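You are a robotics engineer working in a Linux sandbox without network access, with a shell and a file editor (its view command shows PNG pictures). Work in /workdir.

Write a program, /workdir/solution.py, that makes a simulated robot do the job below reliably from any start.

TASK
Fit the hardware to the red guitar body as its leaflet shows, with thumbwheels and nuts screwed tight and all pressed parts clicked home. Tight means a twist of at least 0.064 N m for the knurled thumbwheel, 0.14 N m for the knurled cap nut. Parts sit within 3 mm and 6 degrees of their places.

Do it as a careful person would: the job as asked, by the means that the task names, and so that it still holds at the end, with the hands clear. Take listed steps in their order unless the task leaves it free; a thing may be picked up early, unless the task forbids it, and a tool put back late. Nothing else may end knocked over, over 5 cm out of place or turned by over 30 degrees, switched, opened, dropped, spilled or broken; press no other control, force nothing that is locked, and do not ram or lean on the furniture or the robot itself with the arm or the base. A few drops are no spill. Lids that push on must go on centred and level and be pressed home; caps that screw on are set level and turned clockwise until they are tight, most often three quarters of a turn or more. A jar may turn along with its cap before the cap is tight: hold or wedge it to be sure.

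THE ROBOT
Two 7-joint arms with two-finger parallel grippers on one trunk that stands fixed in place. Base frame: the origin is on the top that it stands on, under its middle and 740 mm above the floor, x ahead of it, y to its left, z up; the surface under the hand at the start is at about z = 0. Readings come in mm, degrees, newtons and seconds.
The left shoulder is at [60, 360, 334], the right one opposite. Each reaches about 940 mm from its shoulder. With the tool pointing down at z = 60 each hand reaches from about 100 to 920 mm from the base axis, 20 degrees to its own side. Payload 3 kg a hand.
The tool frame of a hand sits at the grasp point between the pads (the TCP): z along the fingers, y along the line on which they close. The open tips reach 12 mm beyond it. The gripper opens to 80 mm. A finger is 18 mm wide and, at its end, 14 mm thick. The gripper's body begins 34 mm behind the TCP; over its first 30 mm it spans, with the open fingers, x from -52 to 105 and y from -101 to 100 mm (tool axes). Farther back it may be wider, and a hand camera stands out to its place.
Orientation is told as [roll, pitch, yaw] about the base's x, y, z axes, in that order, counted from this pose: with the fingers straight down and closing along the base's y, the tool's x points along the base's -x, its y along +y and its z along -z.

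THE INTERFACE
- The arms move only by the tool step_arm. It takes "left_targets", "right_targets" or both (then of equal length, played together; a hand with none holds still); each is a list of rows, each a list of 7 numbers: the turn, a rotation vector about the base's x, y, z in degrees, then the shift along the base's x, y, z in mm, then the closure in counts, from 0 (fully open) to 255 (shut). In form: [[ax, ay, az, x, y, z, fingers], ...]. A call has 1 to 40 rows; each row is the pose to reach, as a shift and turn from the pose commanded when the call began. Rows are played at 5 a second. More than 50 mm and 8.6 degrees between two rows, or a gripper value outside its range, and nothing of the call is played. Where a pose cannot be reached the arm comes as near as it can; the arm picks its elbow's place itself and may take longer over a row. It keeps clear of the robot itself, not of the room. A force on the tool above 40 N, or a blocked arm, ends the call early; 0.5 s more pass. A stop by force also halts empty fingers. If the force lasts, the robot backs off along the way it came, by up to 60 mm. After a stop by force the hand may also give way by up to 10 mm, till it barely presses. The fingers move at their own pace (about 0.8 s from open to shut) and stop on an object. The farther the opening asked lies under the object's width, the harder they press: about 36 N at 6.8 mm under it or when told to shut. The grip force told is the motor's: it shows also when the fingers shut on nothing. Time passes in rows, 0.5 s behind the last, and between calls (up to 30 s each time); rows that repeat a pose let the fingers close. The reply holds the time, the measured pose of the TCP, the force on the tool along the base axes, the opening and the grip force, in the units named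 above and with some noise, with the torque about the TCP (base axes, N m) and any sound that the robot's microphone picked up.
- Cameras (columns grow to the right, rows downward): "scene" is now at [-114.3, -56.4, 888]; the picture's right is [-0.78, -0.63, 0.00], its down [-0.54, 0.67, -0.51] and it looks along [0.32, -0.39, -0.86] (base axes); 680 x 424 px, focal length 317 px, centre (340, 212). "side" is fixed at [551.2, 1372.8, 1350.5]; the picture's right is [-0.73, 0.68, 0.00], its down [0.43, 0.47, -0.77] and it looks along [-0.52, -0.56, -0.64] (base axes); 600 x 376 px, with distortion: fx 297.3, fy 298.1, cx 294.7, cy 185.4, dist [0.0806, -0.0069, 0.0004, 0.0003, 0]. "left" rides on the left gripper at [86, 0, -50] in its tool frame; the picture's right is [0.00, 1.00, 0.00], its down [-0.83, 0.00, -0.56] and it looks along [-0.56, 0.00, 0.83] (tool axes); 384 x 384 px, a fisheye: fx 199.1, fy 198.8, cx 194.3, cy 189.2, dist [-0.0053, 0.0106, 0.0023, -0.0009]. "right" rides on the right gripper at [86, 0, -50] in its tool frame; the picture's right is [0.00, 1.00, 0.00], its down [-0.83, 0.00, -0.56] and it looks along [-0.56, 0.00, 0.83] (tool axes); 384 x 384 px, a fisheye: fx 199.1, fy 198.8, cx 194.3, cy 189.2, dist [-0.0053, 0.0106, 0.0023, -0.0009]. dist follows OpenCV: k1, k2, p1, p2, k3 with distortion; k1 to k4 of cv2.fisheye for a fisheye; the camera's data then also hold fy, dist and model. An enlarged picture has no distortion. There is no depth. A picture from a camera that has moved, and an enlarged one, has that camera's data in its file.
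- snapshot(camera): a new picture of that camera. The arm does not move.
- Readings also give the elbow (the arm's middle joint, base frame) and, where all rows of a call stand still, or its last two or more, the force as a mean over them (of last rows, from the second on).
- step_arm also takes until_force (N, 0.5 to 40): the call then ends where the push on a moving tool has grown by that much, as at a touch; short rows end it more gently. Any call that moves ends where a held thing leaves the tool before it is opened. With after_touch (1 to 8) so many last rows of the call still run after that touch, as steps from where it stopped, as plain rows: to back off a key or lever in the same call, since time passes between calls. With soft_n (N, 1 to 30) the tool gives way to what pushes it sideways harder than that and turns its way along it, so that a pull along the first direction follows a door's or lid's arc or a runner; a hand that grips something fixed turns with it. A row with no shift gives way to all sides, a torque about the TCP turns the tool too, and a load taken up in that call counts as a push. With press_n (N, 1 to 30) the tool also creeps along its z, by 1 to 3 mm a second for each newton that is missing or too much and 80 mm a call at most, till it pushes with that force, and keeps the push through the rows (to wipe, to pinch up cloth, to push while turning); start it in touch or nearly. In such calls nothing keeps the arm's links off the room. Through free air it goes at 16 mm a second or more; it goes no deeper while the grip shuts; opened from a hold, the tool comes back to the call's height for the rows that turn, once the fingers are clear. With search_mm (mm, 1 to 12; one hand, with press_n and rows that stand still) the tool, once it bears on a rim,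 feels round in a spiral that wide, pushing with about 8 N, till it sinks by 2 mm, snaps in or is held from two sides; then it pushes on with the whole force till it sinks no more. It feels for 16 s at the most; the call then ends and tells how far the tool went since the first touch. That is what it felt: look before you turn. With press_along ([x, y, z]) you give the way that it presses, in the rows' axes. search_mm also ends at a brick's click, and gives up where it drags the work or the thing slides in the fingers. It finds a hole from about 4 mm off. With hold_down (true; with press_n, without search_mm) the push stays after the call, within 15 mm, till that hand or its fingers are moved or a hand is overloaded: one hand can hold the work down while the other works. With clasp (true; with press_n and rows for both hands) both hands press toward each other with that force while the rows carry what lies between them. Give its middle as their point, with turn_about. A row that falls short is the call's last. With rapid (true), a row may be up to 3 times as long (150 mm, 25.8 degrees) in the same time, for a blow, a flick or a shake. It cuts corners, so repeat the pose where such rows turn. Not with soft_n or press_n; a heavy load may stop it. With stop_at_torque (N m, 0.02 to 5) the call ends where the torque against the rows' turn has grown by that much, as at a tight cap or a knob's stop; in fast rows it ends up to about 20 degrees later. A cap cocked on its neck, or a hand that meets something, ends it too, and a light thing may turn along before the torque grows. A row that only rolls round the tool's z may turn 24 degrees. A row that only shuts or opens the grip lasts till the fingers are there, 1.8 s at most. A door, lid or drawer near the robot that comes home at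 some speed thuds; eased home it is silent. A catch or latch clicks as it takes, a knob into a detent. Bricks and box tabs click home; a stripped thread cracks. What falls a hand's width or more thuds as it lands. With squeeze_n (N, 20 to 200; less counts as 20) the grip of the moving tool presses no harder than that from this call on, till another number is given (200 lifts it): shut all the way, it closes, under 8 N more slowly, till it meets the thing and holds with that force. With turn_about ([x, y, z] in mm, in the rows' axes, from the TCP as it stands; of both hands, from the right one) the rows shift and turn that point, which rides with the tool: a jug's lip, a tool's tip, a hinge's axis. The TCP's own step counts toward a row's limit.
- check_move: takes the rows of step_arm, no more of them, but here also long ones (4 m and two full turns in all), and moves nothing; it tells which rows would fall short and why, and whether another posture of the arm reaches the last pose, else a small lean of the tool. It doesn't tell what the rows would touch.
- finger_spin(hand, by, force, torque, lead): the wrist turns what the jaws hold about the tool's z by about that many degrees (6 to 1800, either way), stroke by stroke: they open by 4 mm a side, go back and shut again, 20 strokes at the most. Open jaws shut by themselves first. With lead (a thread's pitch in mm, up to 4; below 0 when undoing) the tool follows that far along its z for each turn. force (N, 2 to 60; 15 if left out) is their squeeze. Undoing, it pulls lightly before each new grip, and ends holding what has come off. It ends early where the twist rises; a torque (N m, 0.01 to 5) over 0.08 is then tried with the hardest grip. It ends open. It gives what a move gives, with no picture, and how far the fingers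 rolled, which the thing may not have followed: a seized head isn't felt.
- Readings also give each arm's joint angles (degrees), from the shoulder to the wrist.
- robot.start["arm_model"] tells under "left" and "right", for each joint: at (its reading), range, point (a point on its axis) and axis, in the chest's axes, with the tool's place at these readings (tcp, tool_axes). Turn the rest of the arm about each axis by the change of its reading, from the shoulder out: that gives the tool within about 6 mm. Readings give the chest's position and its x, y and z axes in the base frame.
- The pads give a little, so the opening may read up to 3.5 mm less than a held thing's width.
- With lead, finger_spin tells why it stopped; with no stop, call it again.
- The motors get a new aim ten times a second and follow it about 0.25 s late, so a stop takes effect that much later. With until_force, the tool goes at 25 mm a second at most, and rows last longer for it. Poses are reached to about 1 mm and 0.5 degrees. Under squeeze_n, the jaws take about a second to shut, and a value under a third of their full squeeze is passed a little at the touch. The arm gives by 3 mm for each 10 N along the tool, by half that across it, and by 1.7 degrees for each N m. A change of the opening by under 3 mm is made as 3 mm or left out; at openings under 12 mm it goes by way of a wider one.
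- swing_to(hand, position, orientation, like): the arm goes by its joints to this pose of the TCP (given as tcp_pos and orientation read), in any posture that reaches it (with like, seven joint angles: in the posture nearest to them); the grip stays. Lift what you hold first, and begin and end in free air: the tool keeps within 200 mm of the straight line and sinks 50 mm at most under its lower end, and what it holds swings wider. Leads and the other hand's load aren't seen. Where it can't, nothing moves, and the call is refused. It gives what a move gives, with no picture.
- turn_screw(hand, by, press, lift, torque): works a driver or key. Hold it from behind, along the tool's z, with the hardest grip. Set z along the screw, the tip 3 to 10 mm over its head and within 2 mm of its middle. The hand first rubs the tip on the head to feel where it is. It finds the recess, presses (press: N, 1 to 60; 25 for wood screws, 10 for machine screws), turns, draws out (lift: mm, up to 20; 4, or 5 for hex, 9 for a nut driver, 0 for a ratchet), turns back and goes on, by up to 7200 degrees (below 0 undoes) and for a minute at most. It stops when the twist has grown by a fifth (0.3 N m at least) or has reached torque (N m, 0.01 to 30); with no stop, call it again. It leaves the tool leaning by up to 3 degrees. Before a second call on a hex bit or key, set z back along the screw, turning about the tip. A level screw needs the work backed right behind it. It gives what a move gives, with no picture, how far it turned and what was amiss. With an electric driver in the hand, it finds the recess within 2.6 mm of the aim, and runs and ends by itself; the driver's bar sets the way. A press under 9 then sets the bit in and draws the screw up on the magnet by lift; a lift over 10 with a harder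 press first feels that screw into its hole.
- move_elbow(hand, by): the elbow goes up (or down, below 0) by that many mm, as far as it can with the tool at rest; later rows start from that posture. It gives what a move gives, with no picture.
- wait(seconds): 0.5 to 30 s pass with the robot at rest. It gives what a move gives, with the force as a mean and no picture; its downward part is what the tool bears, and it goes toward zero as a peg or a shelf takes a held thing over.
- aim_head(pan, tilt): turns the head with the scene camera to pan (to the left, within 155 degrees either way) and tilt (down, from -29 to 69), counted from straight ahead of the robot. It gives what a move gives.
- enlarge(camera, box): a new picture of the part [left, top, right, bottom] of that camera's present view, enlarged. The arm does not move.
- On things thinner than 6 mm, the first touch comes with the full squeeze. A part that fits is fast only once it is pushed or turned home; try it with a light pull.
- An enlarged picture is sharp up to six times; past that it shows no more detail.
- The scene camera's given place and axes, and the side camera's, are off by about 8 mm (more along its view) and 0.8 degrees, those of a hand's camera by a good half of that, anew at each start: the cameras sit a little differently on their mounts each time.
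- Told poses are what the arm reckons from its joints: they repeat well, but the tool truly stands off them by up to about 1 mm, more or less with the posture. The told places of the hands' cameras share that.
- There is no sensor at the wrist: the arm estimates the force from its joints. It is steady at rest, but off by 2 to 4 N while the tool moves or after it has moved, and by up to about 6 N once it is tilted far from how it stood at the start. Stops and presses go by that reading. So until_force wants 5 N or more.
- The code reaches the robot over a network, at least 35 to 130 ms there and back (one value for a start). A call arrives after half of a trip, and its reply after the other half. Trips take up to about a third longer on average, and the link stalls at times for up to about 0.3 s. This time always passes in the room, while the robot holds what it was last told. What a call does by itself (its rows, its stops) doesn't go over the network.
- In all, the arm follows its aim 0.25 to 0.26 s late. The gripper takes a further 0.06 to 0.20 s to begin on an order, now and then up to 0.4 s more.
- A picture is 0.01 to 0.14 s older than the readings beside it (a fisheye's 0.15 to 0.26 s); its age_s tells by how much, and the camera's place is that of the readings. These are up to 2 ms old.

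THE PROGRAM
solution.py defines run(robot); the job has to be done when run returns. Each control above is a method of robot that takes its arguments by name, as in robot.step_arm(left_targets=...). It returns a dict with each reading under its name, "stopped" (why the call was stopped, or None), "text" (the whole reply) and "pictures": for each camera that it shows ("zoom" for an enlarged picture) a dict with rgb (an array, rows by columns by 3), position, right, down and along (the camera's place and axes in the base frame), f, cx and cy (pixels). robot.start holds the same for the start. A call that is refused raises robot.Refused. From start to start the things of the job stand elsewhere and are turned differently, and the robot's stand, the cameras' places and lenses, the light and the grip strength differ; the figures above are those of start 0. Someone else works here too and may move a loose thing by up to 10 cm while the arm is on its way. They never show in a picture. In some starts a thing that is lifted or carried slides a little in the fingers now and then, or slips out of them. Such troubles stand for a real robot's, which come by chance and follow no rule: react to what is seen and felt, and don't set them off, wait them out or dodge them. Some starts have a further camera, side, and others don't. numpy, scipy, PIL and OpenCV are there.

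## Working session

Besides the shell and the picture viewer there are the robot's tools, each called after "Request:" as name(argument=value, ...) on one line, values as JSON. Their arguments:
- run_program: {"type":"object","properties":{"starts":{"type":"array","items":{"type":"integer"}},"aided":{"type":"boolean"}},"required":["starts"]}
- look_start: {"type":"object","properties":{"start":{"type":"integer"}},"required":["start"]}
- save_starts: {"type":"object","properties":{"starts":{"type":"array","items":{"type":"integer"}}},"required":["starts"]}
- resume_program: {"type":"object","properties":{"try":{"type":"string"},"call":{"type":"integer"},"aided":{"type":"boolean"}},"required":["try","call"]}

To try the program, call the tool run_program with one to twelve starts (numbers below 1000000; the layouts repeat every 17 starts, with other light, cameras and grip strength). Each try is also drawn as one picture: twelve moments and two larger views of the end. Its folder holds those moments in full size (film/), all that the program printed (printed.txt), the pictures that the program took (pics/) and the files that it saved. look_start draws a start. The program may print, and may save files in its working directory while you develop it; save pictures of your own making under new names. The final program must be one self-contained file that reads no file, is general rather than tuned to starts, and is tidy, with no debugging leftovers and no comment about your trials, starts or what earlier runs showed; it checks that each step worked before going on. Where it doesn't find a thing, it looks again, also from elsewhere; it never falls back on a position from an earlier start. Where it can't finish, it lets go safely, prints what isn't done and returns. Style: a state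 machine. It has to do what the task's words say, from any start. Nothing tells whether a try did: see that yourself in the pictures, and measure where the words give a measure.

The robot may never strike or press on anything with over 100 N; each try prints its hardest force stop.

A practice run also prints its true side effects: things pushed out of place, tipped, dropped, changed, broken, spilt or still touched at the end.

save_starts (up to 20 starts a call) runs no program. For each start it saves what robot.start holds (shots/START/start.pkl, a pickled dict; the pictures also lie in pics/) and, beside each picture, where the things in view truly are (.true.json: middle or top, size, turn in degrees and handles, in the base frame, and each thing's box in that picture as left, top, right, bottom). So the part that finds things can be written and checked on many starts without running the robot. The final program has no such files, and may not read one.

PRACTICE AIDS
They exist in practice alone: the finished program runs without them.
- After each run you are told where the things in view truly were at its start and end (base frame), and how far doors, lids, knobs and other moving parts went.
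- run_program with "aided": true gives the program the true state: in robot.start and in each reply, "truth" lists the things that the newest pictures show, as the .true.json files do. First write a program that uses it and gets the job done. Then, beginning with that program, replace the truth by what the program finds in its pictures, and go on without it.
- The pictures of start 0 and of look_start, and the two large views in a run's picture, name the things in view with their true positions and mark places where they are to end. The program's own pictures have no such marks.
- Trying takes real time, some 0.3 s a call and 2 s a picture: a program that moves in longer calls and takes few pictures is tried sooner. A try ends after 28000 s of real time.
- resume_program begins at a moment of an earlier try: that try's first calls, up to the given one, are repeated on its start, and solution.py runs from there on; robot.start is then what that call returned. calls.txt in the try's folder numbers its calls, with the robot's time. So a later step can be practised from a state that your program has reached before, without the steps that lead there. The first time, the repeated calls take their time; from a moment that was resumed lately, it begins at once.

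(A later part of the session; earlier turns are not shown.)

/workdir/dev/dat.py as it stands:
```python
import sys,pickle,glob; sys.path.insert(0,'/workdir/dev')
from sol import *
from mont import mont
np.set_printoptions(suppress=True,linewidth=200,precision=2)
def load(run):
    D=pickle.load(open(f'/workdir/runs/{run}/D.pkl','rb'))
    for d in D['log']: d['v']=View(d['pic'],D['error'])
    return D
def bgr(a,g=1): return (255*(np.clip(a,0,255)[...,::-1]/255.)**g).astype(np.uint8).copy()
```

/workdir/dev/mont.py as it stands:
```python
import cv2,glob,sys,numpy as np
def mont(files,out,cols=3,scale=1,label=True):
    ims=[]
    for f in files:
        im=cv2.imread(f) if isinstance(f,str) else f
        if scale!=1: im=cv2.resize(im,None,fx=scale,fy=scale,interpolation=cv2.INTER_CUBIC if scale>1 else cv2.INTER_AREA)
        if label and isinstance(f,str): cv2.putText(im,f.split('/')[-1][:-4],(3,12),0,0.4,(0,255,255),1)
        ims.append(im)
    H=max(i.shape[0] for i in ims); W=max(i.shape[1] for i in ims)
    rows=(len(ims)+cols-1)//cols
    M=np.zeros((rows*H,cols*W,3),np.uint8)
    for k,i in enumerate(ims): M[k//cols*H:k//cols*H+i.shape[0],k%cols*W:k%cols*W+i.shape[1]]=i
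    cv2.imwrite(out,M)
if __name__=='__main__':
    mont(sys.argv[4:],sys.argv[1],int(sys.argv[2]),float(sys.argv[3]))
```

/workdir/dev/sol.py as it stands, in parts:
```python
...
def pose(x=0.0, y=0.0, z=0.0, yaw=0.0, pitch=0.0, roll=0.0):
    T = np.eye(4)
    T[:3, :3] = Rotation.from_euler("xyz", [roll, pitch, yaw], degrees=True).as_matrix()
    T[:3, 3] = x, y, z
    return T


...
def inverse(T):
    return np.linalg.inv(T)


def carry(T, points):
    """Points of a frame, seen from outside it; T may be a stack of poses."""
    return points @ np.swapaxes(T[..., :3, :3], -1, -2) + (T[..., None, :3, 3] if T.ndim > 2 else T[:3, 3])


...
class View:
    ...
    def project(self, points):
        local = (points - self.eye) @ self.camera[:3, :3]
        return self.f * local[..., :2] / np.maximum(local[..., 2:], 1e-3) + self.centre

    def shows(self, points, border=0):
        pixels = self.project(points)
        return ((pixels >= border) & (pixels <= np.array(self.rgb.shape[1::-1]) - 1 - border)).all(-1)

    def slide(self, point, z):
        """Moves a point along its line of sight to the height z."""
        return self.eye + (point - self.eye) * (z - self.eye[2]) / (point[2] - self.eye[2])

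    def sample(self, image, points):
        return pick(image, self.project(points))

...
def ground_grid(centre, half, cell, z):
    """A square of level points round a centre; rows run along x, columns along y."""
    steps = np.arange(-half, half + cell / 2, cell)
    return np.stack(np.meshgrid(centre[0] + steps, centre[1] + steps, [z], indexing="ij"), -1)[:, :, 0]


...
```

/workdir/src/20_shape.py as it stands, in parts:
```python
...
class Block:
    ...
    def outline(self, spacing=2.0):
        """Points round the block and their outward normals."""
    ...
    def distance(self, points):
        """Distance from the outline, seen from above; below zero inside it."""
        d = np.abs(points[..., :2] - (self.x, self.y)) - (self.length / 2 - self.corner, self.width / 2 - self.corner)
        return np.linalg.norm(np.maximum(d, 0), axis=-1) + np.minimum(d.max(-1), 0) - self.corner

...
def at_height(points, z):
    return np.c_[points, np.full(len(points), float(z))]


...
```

```bash
cd /workdir && cat > dev/t4.py <<'E'
import sys; sys.path.insert(0,"/workdir/dev")
from pfit import *
D=load('015_start3'); V=lambda t:[l['v'] for l in D['log'] if l['tag']==t]; G=D['G']
ims=[]
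for v in V('local'):
    im=cv2.resize(bgr(v.rgb,.7),None,fx=1.6,fy=1.6,interpolation=cv2.INTER_CUBIC)
    for c in GUITAR_CAVITIES[:4]:
        for z,col in((-10,(255,0,255)),(-15,(0,255,0)),(-20,(255,255,0))):
            P=carry(G,at_height(c.outline(5)[0],z))
            up=carry(inverse(G),np.array([v.slide(p,50) for p in P]))
            for u in np.round((v.project(P[c.distance(up)<0])+.5)*1.6-.5).astype(int):
                if (u>=0).all() and (u<612).all(): im[u[1]:u[1]+2,u[0]:u[0]+2]=col
    ims.append(im)
mont(ims,'pics/a.png',3,1)
mont([bgr(v.rgb,.7) for v in V('leaf')+V('mast')],'pics/b.png',3,1.5)
E
python3 dev/t4.py
```

```text
(no output)
```

View /workdir/pics/a.png

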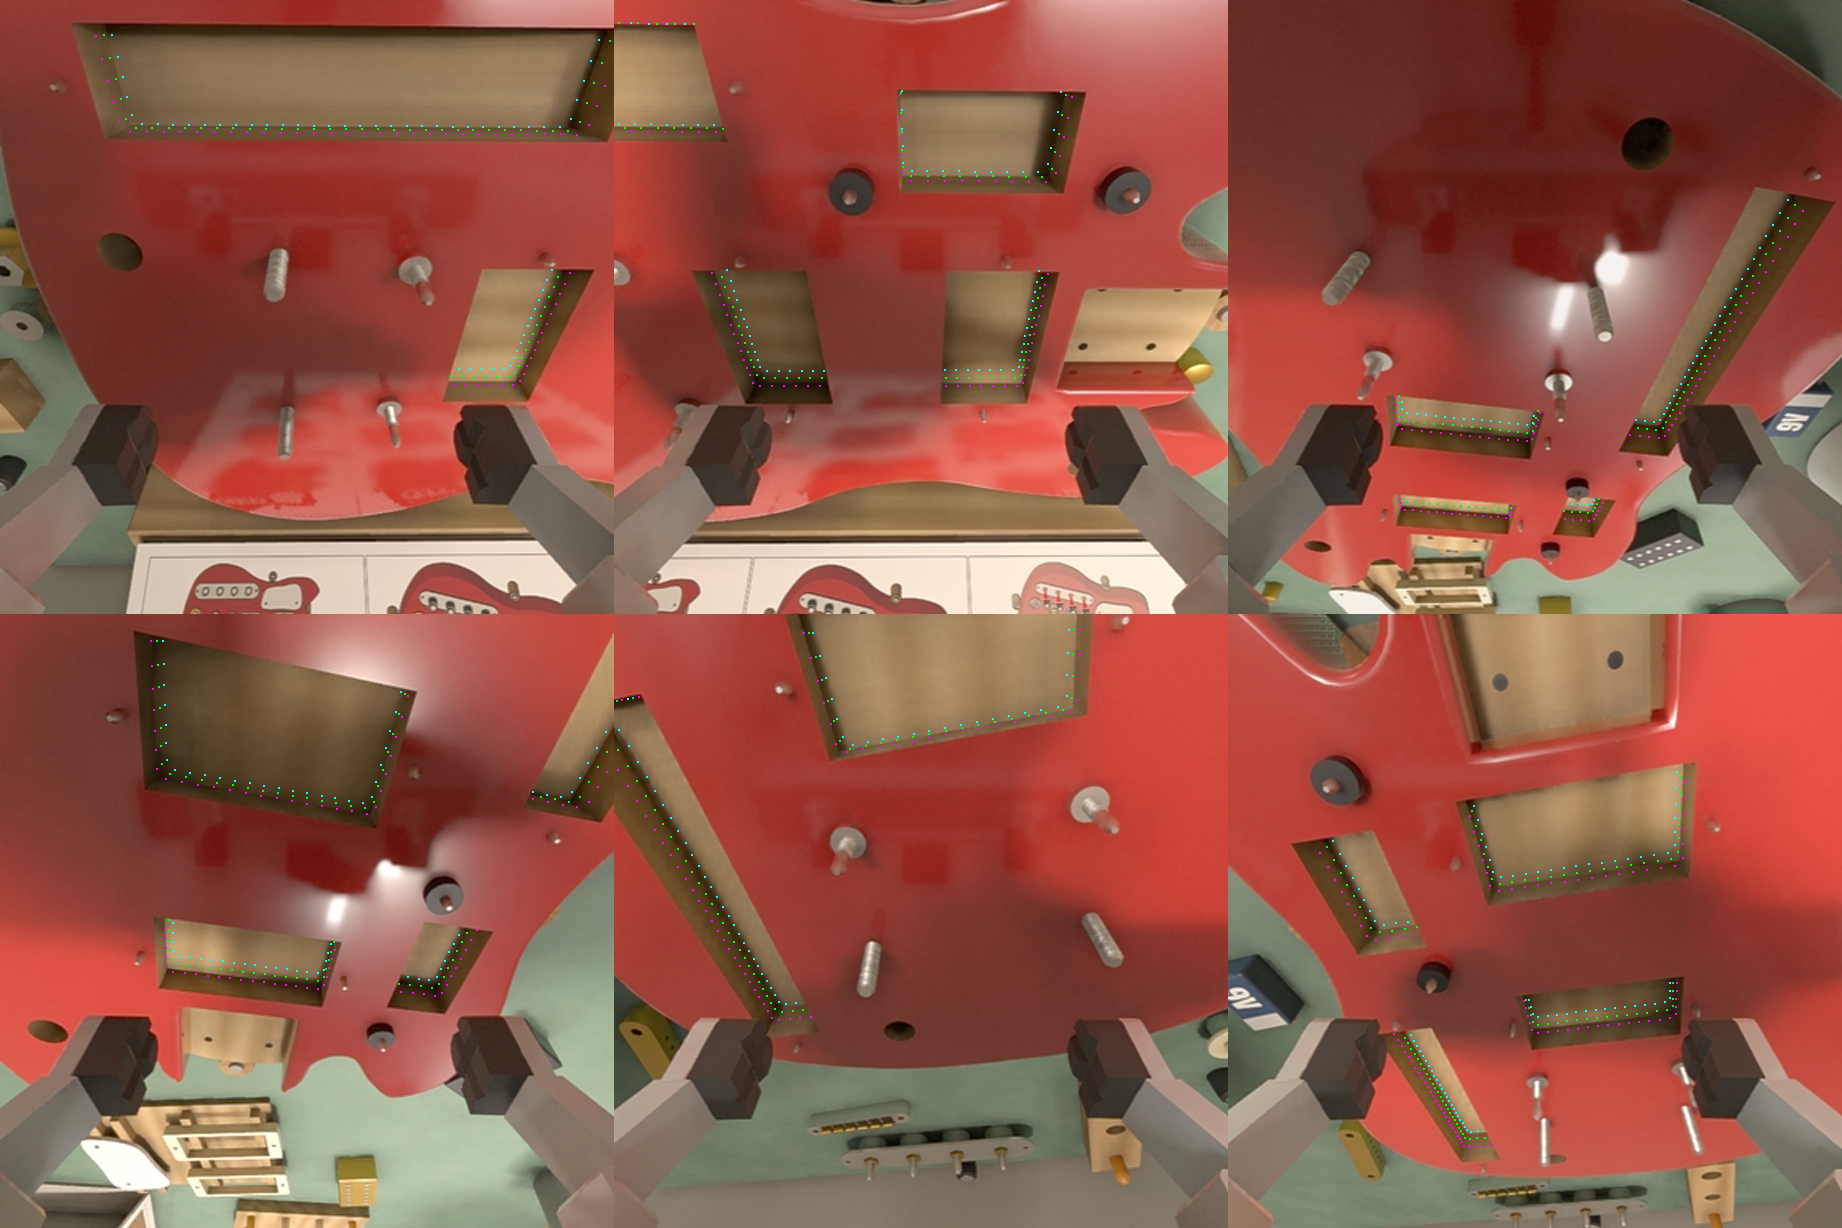

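View /workdir/pics/b.png

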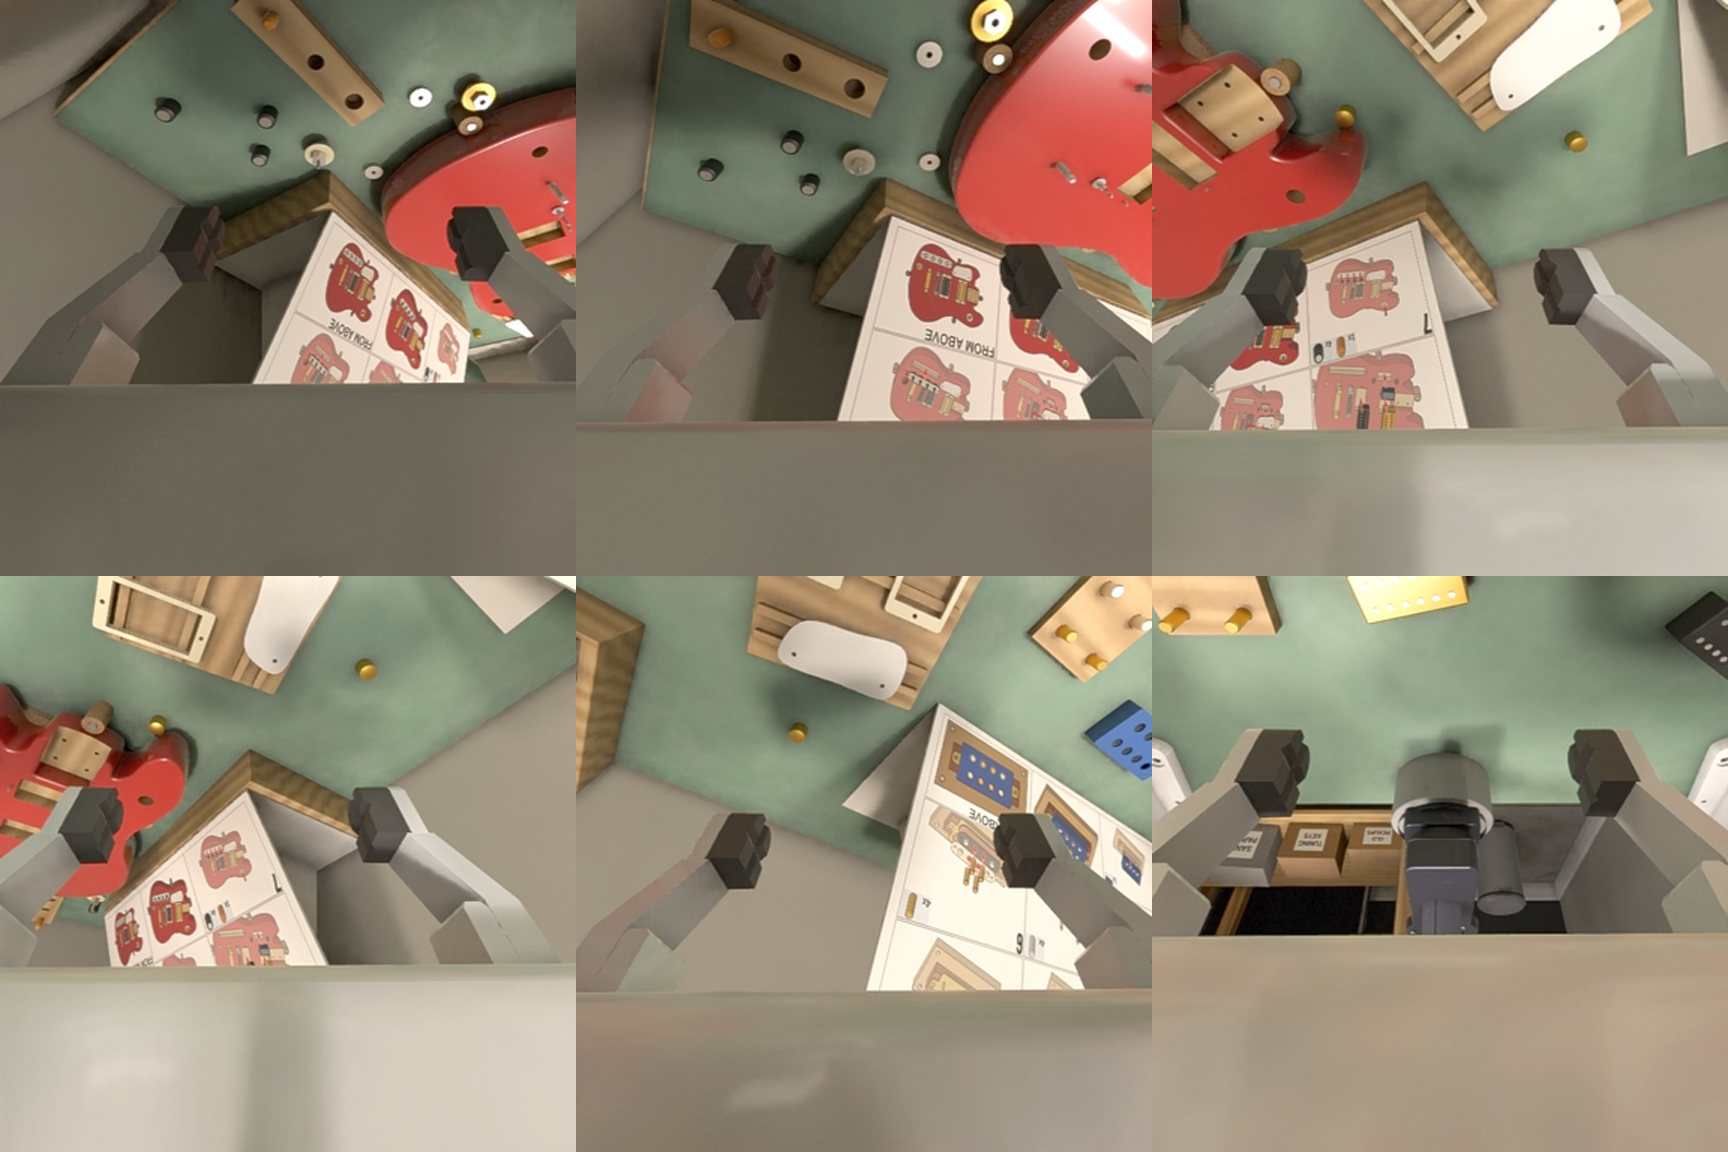

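```bash
cd /workdir && cat > dev/t4.py <<'E'
import sys; sys.path.insert(0,"/workdir/dev")
from pfit import *
D=load('015_start3'); V=lambda t:[l['v'] for l in D['log'] if l['tag']==t]; G=D['G']
vs=V('leaf')+V('mast')
def tri(name,*px,z=None):
    o=[(vs[p[0]//576+3*(p[1]//576)],(np.array(p)%576+.5)/1.5-.5) for p in px]
    r=least_squares(lambda p:np.concatenate([v.project(carry(G,p-(0,0,50)))-u for v,u in o]+[[0 if z is None else 100*(p[2]-z)]]),[0,0,0.]); print(name,r.x,abs(r.fun).max().round(1))
tri('R foot',(329,170),(887,178),z=0);tri('R sheet',(331,212),(892,217));tri('L foot',(1428,181),(251,751),z=0);tri('L sheet',(1419,220),(247,791))
tri('leaf2',(939,704),z=0);tri('leaf2 back',(843,806),z=0);tri('leaf2 ',(1150,815),z=0);tri('tailpeg',(470,127),(995,57));tri('neckpeg',(1277,82),(92,721))
tri('mast foot',(1442,752),z=0); tri('mast foot side',(1399,772),z=0);tri('mast foot side',(1486,772),z=0); tri('mast top',(1442,800),z=50)
tri('corner',(55,110),z=0)
# ortho of pegs
ims=[]
for v in V('cal')+V('guitarL')[:0]+V('home'):
    g=carry(G,ground_grid((0,20),260,.8,-10)); im=bgr(v.sample(v.rgb,g)*v.shows(g)[...,None],.7)
    for x,y in((-125,55),(118,60),(0,195),(0,-190)): cv2.circle(im,(int((y-20+260)/.8),int((x+260)/.8)),14,(255,0,255),1)
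    ims.append(im)
mont([ims[i] for i in(0,3,4,1,2,7)],'pics/a.png',3,1)
import glob,json
for n in range(17):
    T={}
    for f in glob.glob(f'runs/01[34]_start{n}/D.pkl'):
        for l in pickle.load(open(f,'rb'))['log']:
            for t in l['truth'] or []: T[t['name']+str(np.round(t.get('middle',[0,0,0]),-1))]=t
    if n==0: print(list(T.values())[:3])
    print(n,[(t['name'][:12],t.get('middle')) for t in T.values() if any(k in t['name'] for k in('switch','jack'))])
E
python3 dev/t4.py
```

```text
R foot [ 167.03 -195.33   -0.  ] 0.6
R sheet [ 169.66 -186.37   53.28] 0.1
L foot [169.88 241.63   0.  ] 1.2
L sheet [165.81 234.92  57.23] 0.3
leaf2 [ 81.06 501.41   0.  ] 0.0
leaf2 back [274.79 501.6   -0.  ] 0.0
leaf2  [ 47.23 857.56   0.  ] 0.0
tailpeg [  -0.1  -195.25   34.69] 0.6
neckpeg [ -0.03 197.93  23.63] 1.3
mast foot [-331.24  397.76    0.  ] 0.0
mast foot side [-366.59  443.73    0.  ] 0.0
mast foot side [-367.03  350.69    0.  ] 0.0
mast top [-327.02  397.51   50.  ] 0.0
corner [ 349.61 -432.03    0.  ] 0.0
[{'name': 'gold pickup', 'centre': [143.0, -46.0, 10.0], 'size': [38.0, 70.0, 20.0], 'yaw': 72.0, 'tilt': 0, 'foot_top_z': [0.0, 21.0]}, {'name': 'black pickup', 'centre': [213.0, -177.0, 10.0], 'size': [38.0, 70.0, 20.0], 'yaw': 136.0, 'tilt': 0, 'foot_top_z': [0.0, 21.0]}, {'name': 'preamp battery', 'centre': [189.0, -374.0, 9.0], 'size': [48.0, 26.0, 17.0], 'yaw': 98.0, 'tilt': 0, 'foot_top_z': [0.0, 17.0]}]
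0 [('toggle switc', None), ('orange switc', None), ('gold output ', None)]
1 [('toggle switc', None), ('orange switc', None), ('gold output ', None)]
2 [('toggle switc', None), ('orange switc', None), ('gold output ', None)]
3 [('toggle switc', None), ('orange switc', None), ('gold output ', None)]
4 []
5 [('toggle switc', None), ('gold output ', None), ('orange switc', None)]
6 [('toggle switc', None), ('gold output ', None), ('orange switc', None)]
7 [('toggle switc', None), ('gold output ', None), ('orange switc', None)]
8 [('toggle switc', None), ('orange switc', None), ('gold output ', None)]
9 [('toggle switc', None), ('orange switc', None), ('gold output ', None)]
10 [('toggle switc', None), ('gold output ', None), ('orange switc', None)]
11 [('toggle switc', None), ('orange switc', None), ('gold output ', None)]
12 [('toggle switc', None), ('orange switc', None), ('gold output ', None)]
13 [('toggle switc', None), ('orange switc', None), ('gold output ', None)]
14 [('toggle switc', None), ('orange switc', None), ('gold output ', None)]
15 [('toggle switc', None), ('orange switc', None), ('gold output ', None)]
16 []
```

```bash
cd /workdir && cat > dev/mktruth.py <<'E'
import sys; sys.path.insert(0,"/workdir/dev")
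from dat import *
import json
out={}
for n in range(17):
    T=[]; G=None
    def add(t):
        if 'centre' in t and not any(u['name']==t['name'] and np.linalg.norm(np.subtract(u['centre'],t['centre']))<6 for u in T): T.append(t)
    for f in glob.glob(f'runs/01[34]_start{n}/D.pkl'):
        D=pickle.load(open(f,'rb')); G=D['G']
        for l in D['log']:
            for t in l['truth'] or []: add(t)
    out[n]=dict(G=G,things=T)
    if G is None: continue
    gy=round(G[1,3]); print(n,'gy',gy,len(T),' '.join('%s(%d,%d%s)'%(t['name'].split()[-1][:5],t['centre'][0]-380,t['centre'][1]-gy,'' if t['foot_top_z'][0]<1 else ',z%d'%t['foot_top_z'][0]) for t in sorted(T,key=lambda t:t['name']) if t['centre'][1]-gy<470))
pickle.dump(out,open('dev/truth.pkl','wb'))
import collections
print(collections.Counter((t['name'],tuple(t['size'])) for o in out.values() for t in o['things']))
E
python3 dev/mktruth.py
```

```text
0 gy -497 17 knob(-154,-136) knob(245,-361) knob(-89,-194) knob(137,-333) picku(-167,320) ring(28,415,z14) ring(41,333,z14) panel(-93,-395) jack(-147,-226) picku(-237,451) tailp(-229,-178) bridg(-186,-31) thumb(-85,-254) cap(86,-322,z22) batte(-191,123) switc(30,-269) pickg(129,391,z14)
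1 gy -497 18 knob(208,-295) knob(206,-249) knob(-85,-199) knob(77,-384) picku(293,323) ring(16,335,z14) ring(16,251,z14) panel(-175,-297) jack(282,-239) picku(-107,463) tailp(-221,-90) bridg(-196,-201) nut(3,458) thumb(10,-226) cap(93,-319,z22) batte(-99,216) switc(4,-233,z7) pickg(112,295,z14)
2 gy -147 16 knob(-159,-157) knob(185,-369) knob(125,-159) knob(176,-316) picku(-236,53) ring(7,359,z14) ring(9,275,z14) panel(-59,-393) jack(-124,-297) picku(-177,214) tailp(-76,-243) bridg(-265,-327) cap(112,-342,z22) batte(-248,197) switc(-265,-101) pickg(104,322,z14)
3 gy -397 20 knob(169,-303) knob(246,-366) knob(212,-267) knob(-37,-409) picku(-179,194) ring(-17,413,z14) ring(2,331,z14) panel(-60,-363) jack(-19,-208) picku(-134,417) tailp(-224,-205) bridg(-114,-307) nut(57,218) nut(192,398) thumb(28,-232) thumb(121,-168) cap(91,-377,z22) batte(-196,0) switc(152,-235) pickg(86,395,z14)
5 gy -297 17 knob(125,-281) knob(-125,-180) knob(-34,-267) knob(-67,-222) ring(-35,345,z14) ring(-48,262,z14) panel(-82,-369) jack(157,-385) picku(-227,389) tailp(-194,-306) bridg(-167,-137) thumb(141,-239) cap(69,-329,z22) batte(-203,233) switc(219,-303) pickg(54,290,z14)
6 gy -297 17 knob(131,-369) knob(62,-204) knob(276,-231) knob(23,-284) picku(-274,182) ring(55,392,z14) ring(69,309,z14) panel(-300,-294) jack(-74,-385) picku(-220,57) tailp(290,-339) bridg(-143,-226) thumb(-10,-226) cap(77,-358,z22) batte(-200,385) switc(-65,-296) pickg(156,369,z14)
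7 gy -397 19 knob(-53,-185) knob(83,-178) knob(195,-293) knob(233,-339) picku(-214,189) ring(66,425,z14) ring(37,346,z14) panel(-65,-351) jack(-13,-247) picku(-188,447) tailp(-254,-223) bridg(-183,-25) nut(255,399) nut(129,232) thumb(-196,-379) cap(85,-341,z22) batte(-74,261) switc(298,-365) pickg(143,355,z14)
8 gy -297 16 knob(-238,-161) knob(124,-180) knob(-138,-174) knob(294,-238) picku(-237,383) ring(21,394,z14) ring(-23,322,z14) panel(-177,-334) jack(281,-369) picku(-147,448) tailp(-186,70) bridg(-20,-233) cap(42,-311,z22) batte(-197,249) switc(144,31) pickg(82,310,z14)
9 gy -397 17 knob(-233,-145) knob(201,-246) knob(161,-240) knob(131,-190) picku(-282,291) ring(5,389,z14) ring(5,305,z14) panel(-97,-365) jack(127,-354) picku(-192,458) tailp(-95,-293) bridg(-101,-235) thumb(-149,87) cap(40,-354,z22) batte(231,381) switc(-183,-187) pickg(101,349,z14)
10 gy -297 17 knob(199,-239) knob(-130,-177) knob(134,-164) knob(-189,-310) picku(-227,319) ring(0,426,z14) ring(-27,346,z14) panel(-142,-362) jack(-13,-292) tailp(-170,53) bridg(-191,-99) thumb(-258,-254) cap(62,-339,z22) batte(45,211) switc(145,-297) pickg(78,358,z14)
11 gy -96 16 knob(146,-166) knob(134,44) knob(-150,-387) knob(30,-217) picku(-221,346) ring(-46,337,z14) ring(-49,253,z14) panel(-68,-307) jack(188,-303) picku(37,453) tailp(-280,-91) bridg(-193,2) cap(103,-371,z22) batte(-163,92) switc(-60,-232) pickg(48,294,z14)
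12 gy -96 16 knob(137,158) knob(-52,-186) knob(202,-228) knob(167,-376) picku(-206,34) ring(-18,429,z14) ring(-40,348,z14) panel(-43,-393) jack(113,-221) picku(-203,206) tailp(186,-309) bridg(-234,-141) cap(42,-326,z22) batte(-314,326) switc(-173,-241) pickg(64,365,z14)
13 gy -497 17 knob(-79,-211) knob(234,-233) knob(182,-328) knob(30,-254) picku(-154,321) ring(86,411,z14) ring(97,328,z14) panel(-165,-377) jack(243,-284) picku(-114,411) tailp(-183,-283) bridg(-238,-47) thumb(-304,-188) cap(102,-374,z22) batte(-36,221) switc(-19,-226) pickg(186,383,z14)
14 gy -397 18 knob(142,15) knob(-96,-208) knob(286,-385) knob(-166,-282) picku(-189,341) ring(27,381,z14) ring(17,297,z14) panel(-151,-369) jack(89,-247) picku(-215,161) tailp(-263,-180) bridg(-222,-66) nut(-68,412) thumb(-168,-175) cap(-11,-357,z22) batte(-126,380) switc(58,-386) pickg(117,330,z14)
15 gy -397 19 knob(285,-407) knob(-110,-173) knob(122,-166) knob(247,-289) picku(-215,203) ring(7,398,z14) ring(32,318,z14) panel(-60,-363) jack(314,-341) picku(-159,401) tailp(-319,-189) bridg(175,-262) nut(124,220) thumb(160,-348) thumb(23,-415) cap(77,-358,z22) batte(-186,73) switc(-10,-247) pickg(110,389,z14)
Counter({('black control knob', (20.0, 20.0, 18.0)): 60, ('cream pickup ring', (48.0, 92.0, 7.0)): 30, ('gold pickup', (38.0, 70.0, 20.0)): 15, ('black pickup', (38.0, 70.0, 20.0)): 15, ('preamp battery', (48.0, 26.0, 17.0)): 15, ('guitar bridge', (15.0, 88.0, 15.0)): 15, ('gold tailpiece', (19.0, 102.0, 13.0)): 15, ('white pickguard', (108.0, 55.0, 3.0)): 15, ('four-pot control panel', (170.0, 34.0, 30.0)): 15, ('toggle switch', (32.0, 32.0, 37.0)): 15, ('orange switch cap', (11.0, 11.0, 18.0)): 15, ('gold output jack', (30.0, 30.0, 26.0)): 15, ('knurled thumbwheel', (21.0, 21.0, 7.0)): 13, ('knurled cap nut', (18.0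, 18.0, 15.0)): 7})
```

View /workdir/pics/a.png

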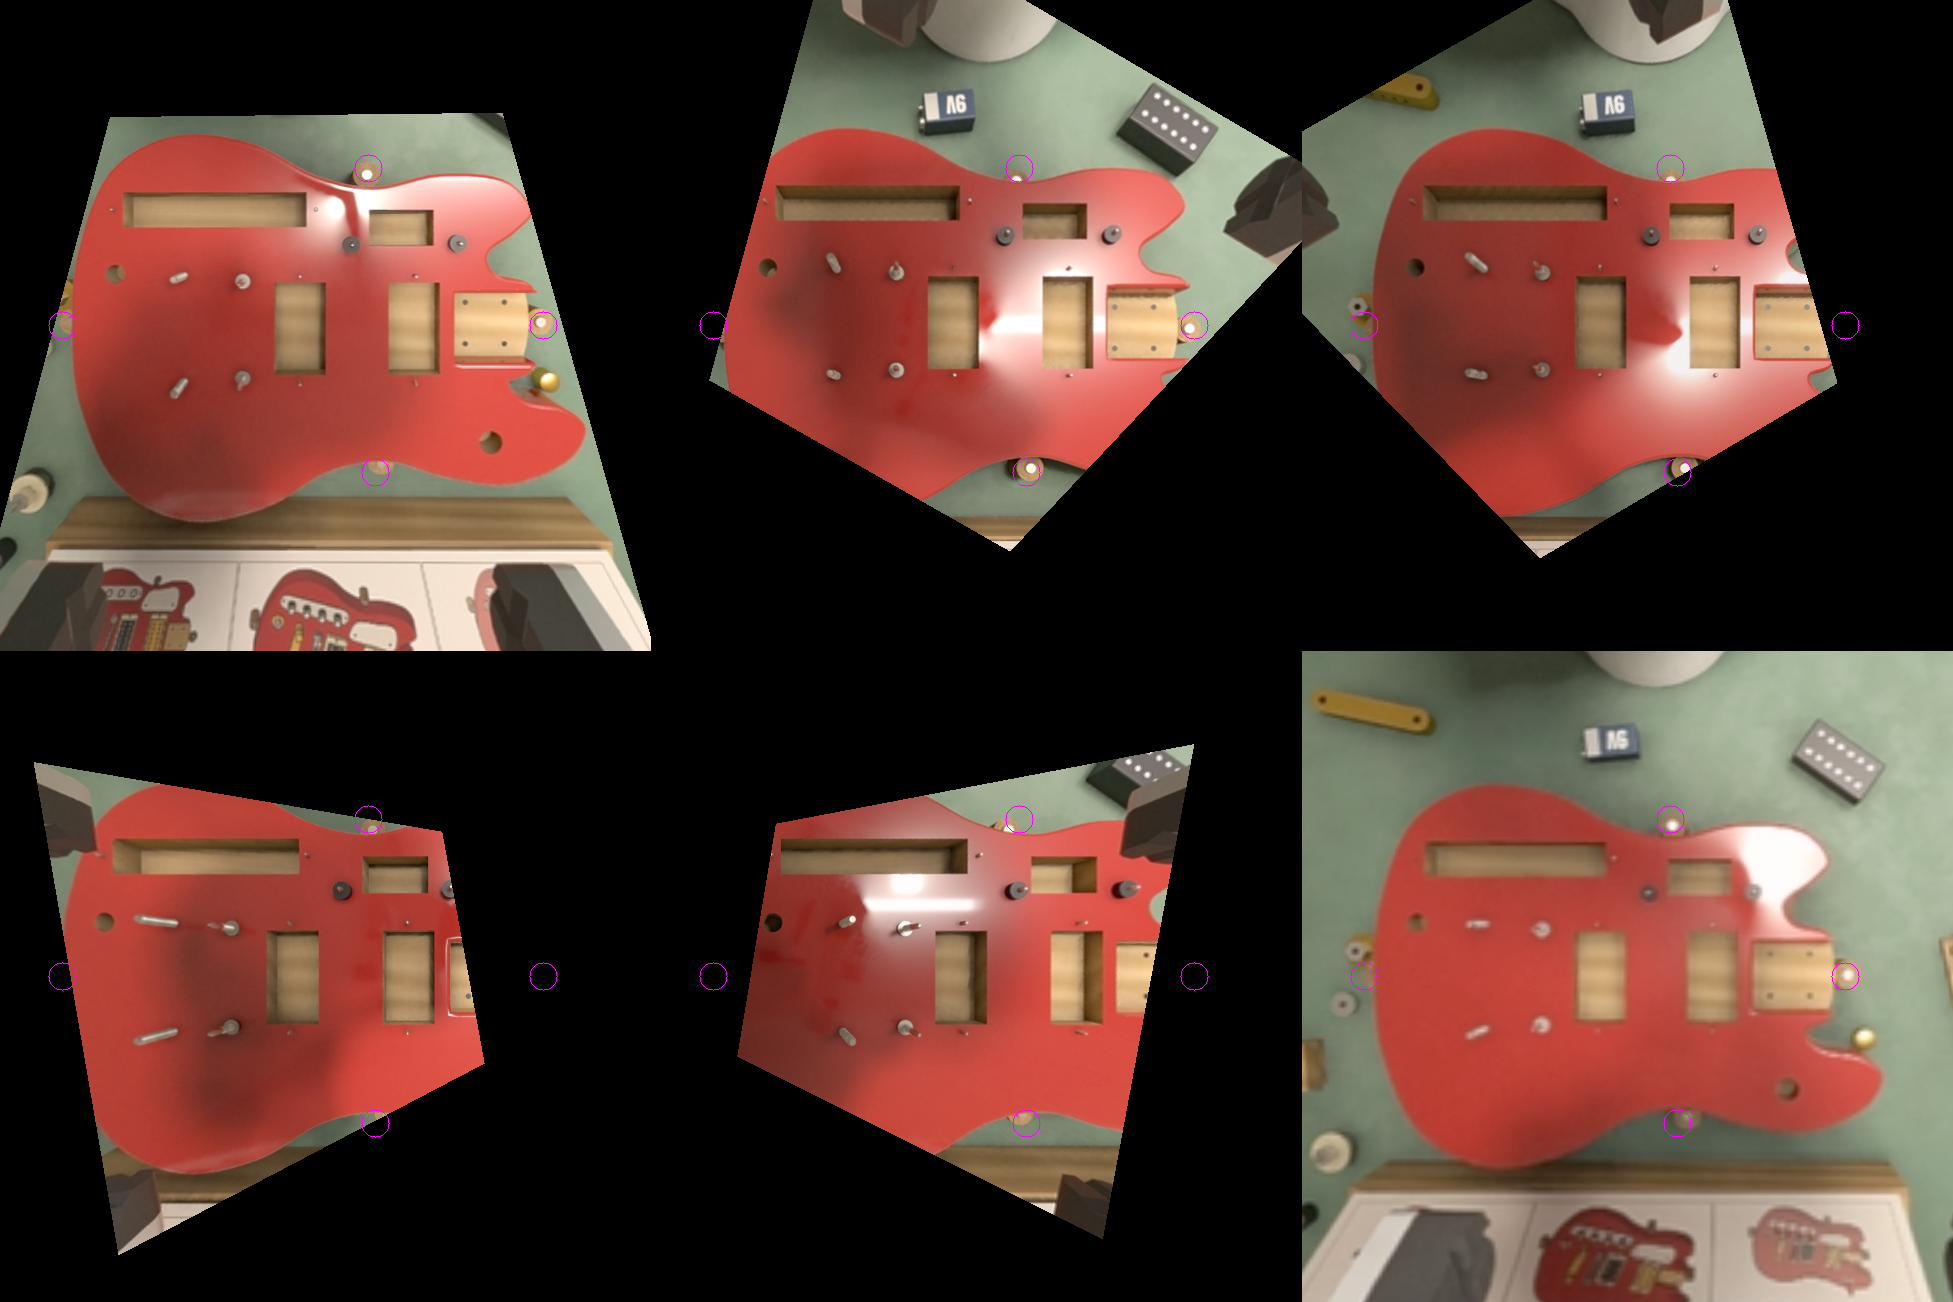

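```bash
cd /workdir
python3 - <<'E'
import numpy as np,cv2
P=np.array([[51.5,31.0],[49.1,35.2],[45.4,38.3],[41.3,40.1],[34.9,41.0],[26.5,40.3],[3.5,36.7],[-22.1,35.1],[-29.3,34.0],[-35.8,31.9],[-41.0,28.3],[-44.7,24.0],[-47.5,19.3],[-50.0,13.7],[-52.1,6.9],[-53.6,0.2],[-53.5,-4.5],[-51.8,-8.2],[-48.0,-10.8],[-40.4,-12.5],[-30.0,-13.1],[3.7,-12.5],[33.2,-14.9],[42,-14.4],[47.9,-12.4],[52.4,-7.2],[54.5,0.2],[54.9,7.9],[54.6,16.2],[53.2,25.7]])
t=np.roll(P,-1,0)-np.roll(P,1,0); t=(np.roll(P,-1,0)-P)/np.linalg.norm(np.roll(P,-1,0)-P,axis=1)[:,None]; t=t+np.roll(t,1,0); t/=np.linalg.norm(t,axis=1)[:,None]
Q=P-0.2*np.c_[t[:,1],-t[:,0]]-(0,13); print(', '.join('(%g, %g)'%tuple(q) for q in Q.round(1)))
E
cat > dev/t4.py <<'E'
import sys; sys.path.insert(0,"/workdir/dev")
from pfit import *
D=load('015_start3'); V=lambda t:[l['v'] for l in D['log'] if l['tag']==t]; G=D['G']
ims=[]
for t,c,h,z in(('panel',(320,-760),95,14.2),('panel',(320,-760),95,16.7)):
  for v in V(t)[:1]:
    g=ground_grid(c,h,.2,z)[:,:]; im=bgr(v.sample(v.rgb,g),.7)[325:625]; ims.append(im); print(v.eye)
for t,c,h,z in(('battery',(184,-397),30,17),('bridge',(266,-704),48,11)):
  for v in V(t)[:1]:
    g=ground_grid((0,0),h,.1,0); g=carry(pose(*c,z,yaw=-84-90 if t=='battery' else 7-90),g); im=bgr(v.sample(v.rgb,g),.7); m=len(im)//2; ims.append(im[m-150:m+150]); print(v.eye)
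mont(ims,'pics/a.png',1,1)
E
python3 dev/t4.py
```

```text
(51.3, 17.9), (48.9, 22.1), (45.3, 25.1), (41.2, 26.9), (34.9, 27.8), (26.5, 27.1), (3.5, 23.5), (-22.1, 21.9), (-29.3, 20.8), (-35.7, 18.7), (-40.9, 15.2), (-44.5, 10.9), (-47.3, 6.2), (-49.8, 0.6), (-51.9, -6.2), (-53.4, -12.8), (-53.3, -17.5), (-51.6, -21.1), (-47.9, -23.6), (-40.4, -25.3), (-30, -25.9), (3.7, -25.3), (33.2, -27.7), (42, -27.2), (47.8, -25.2), (52.2, -20.1), (54.3, -12.8), (54.7, -5.1), (54.4, 3.2), (53, 12.7)
[ 319.08 -759.1   261.09]
[ 319.08 -759.1   261.09]
[ 235.47 -396.51  204.72]
[ 265.38 -704.02  209.29]
```

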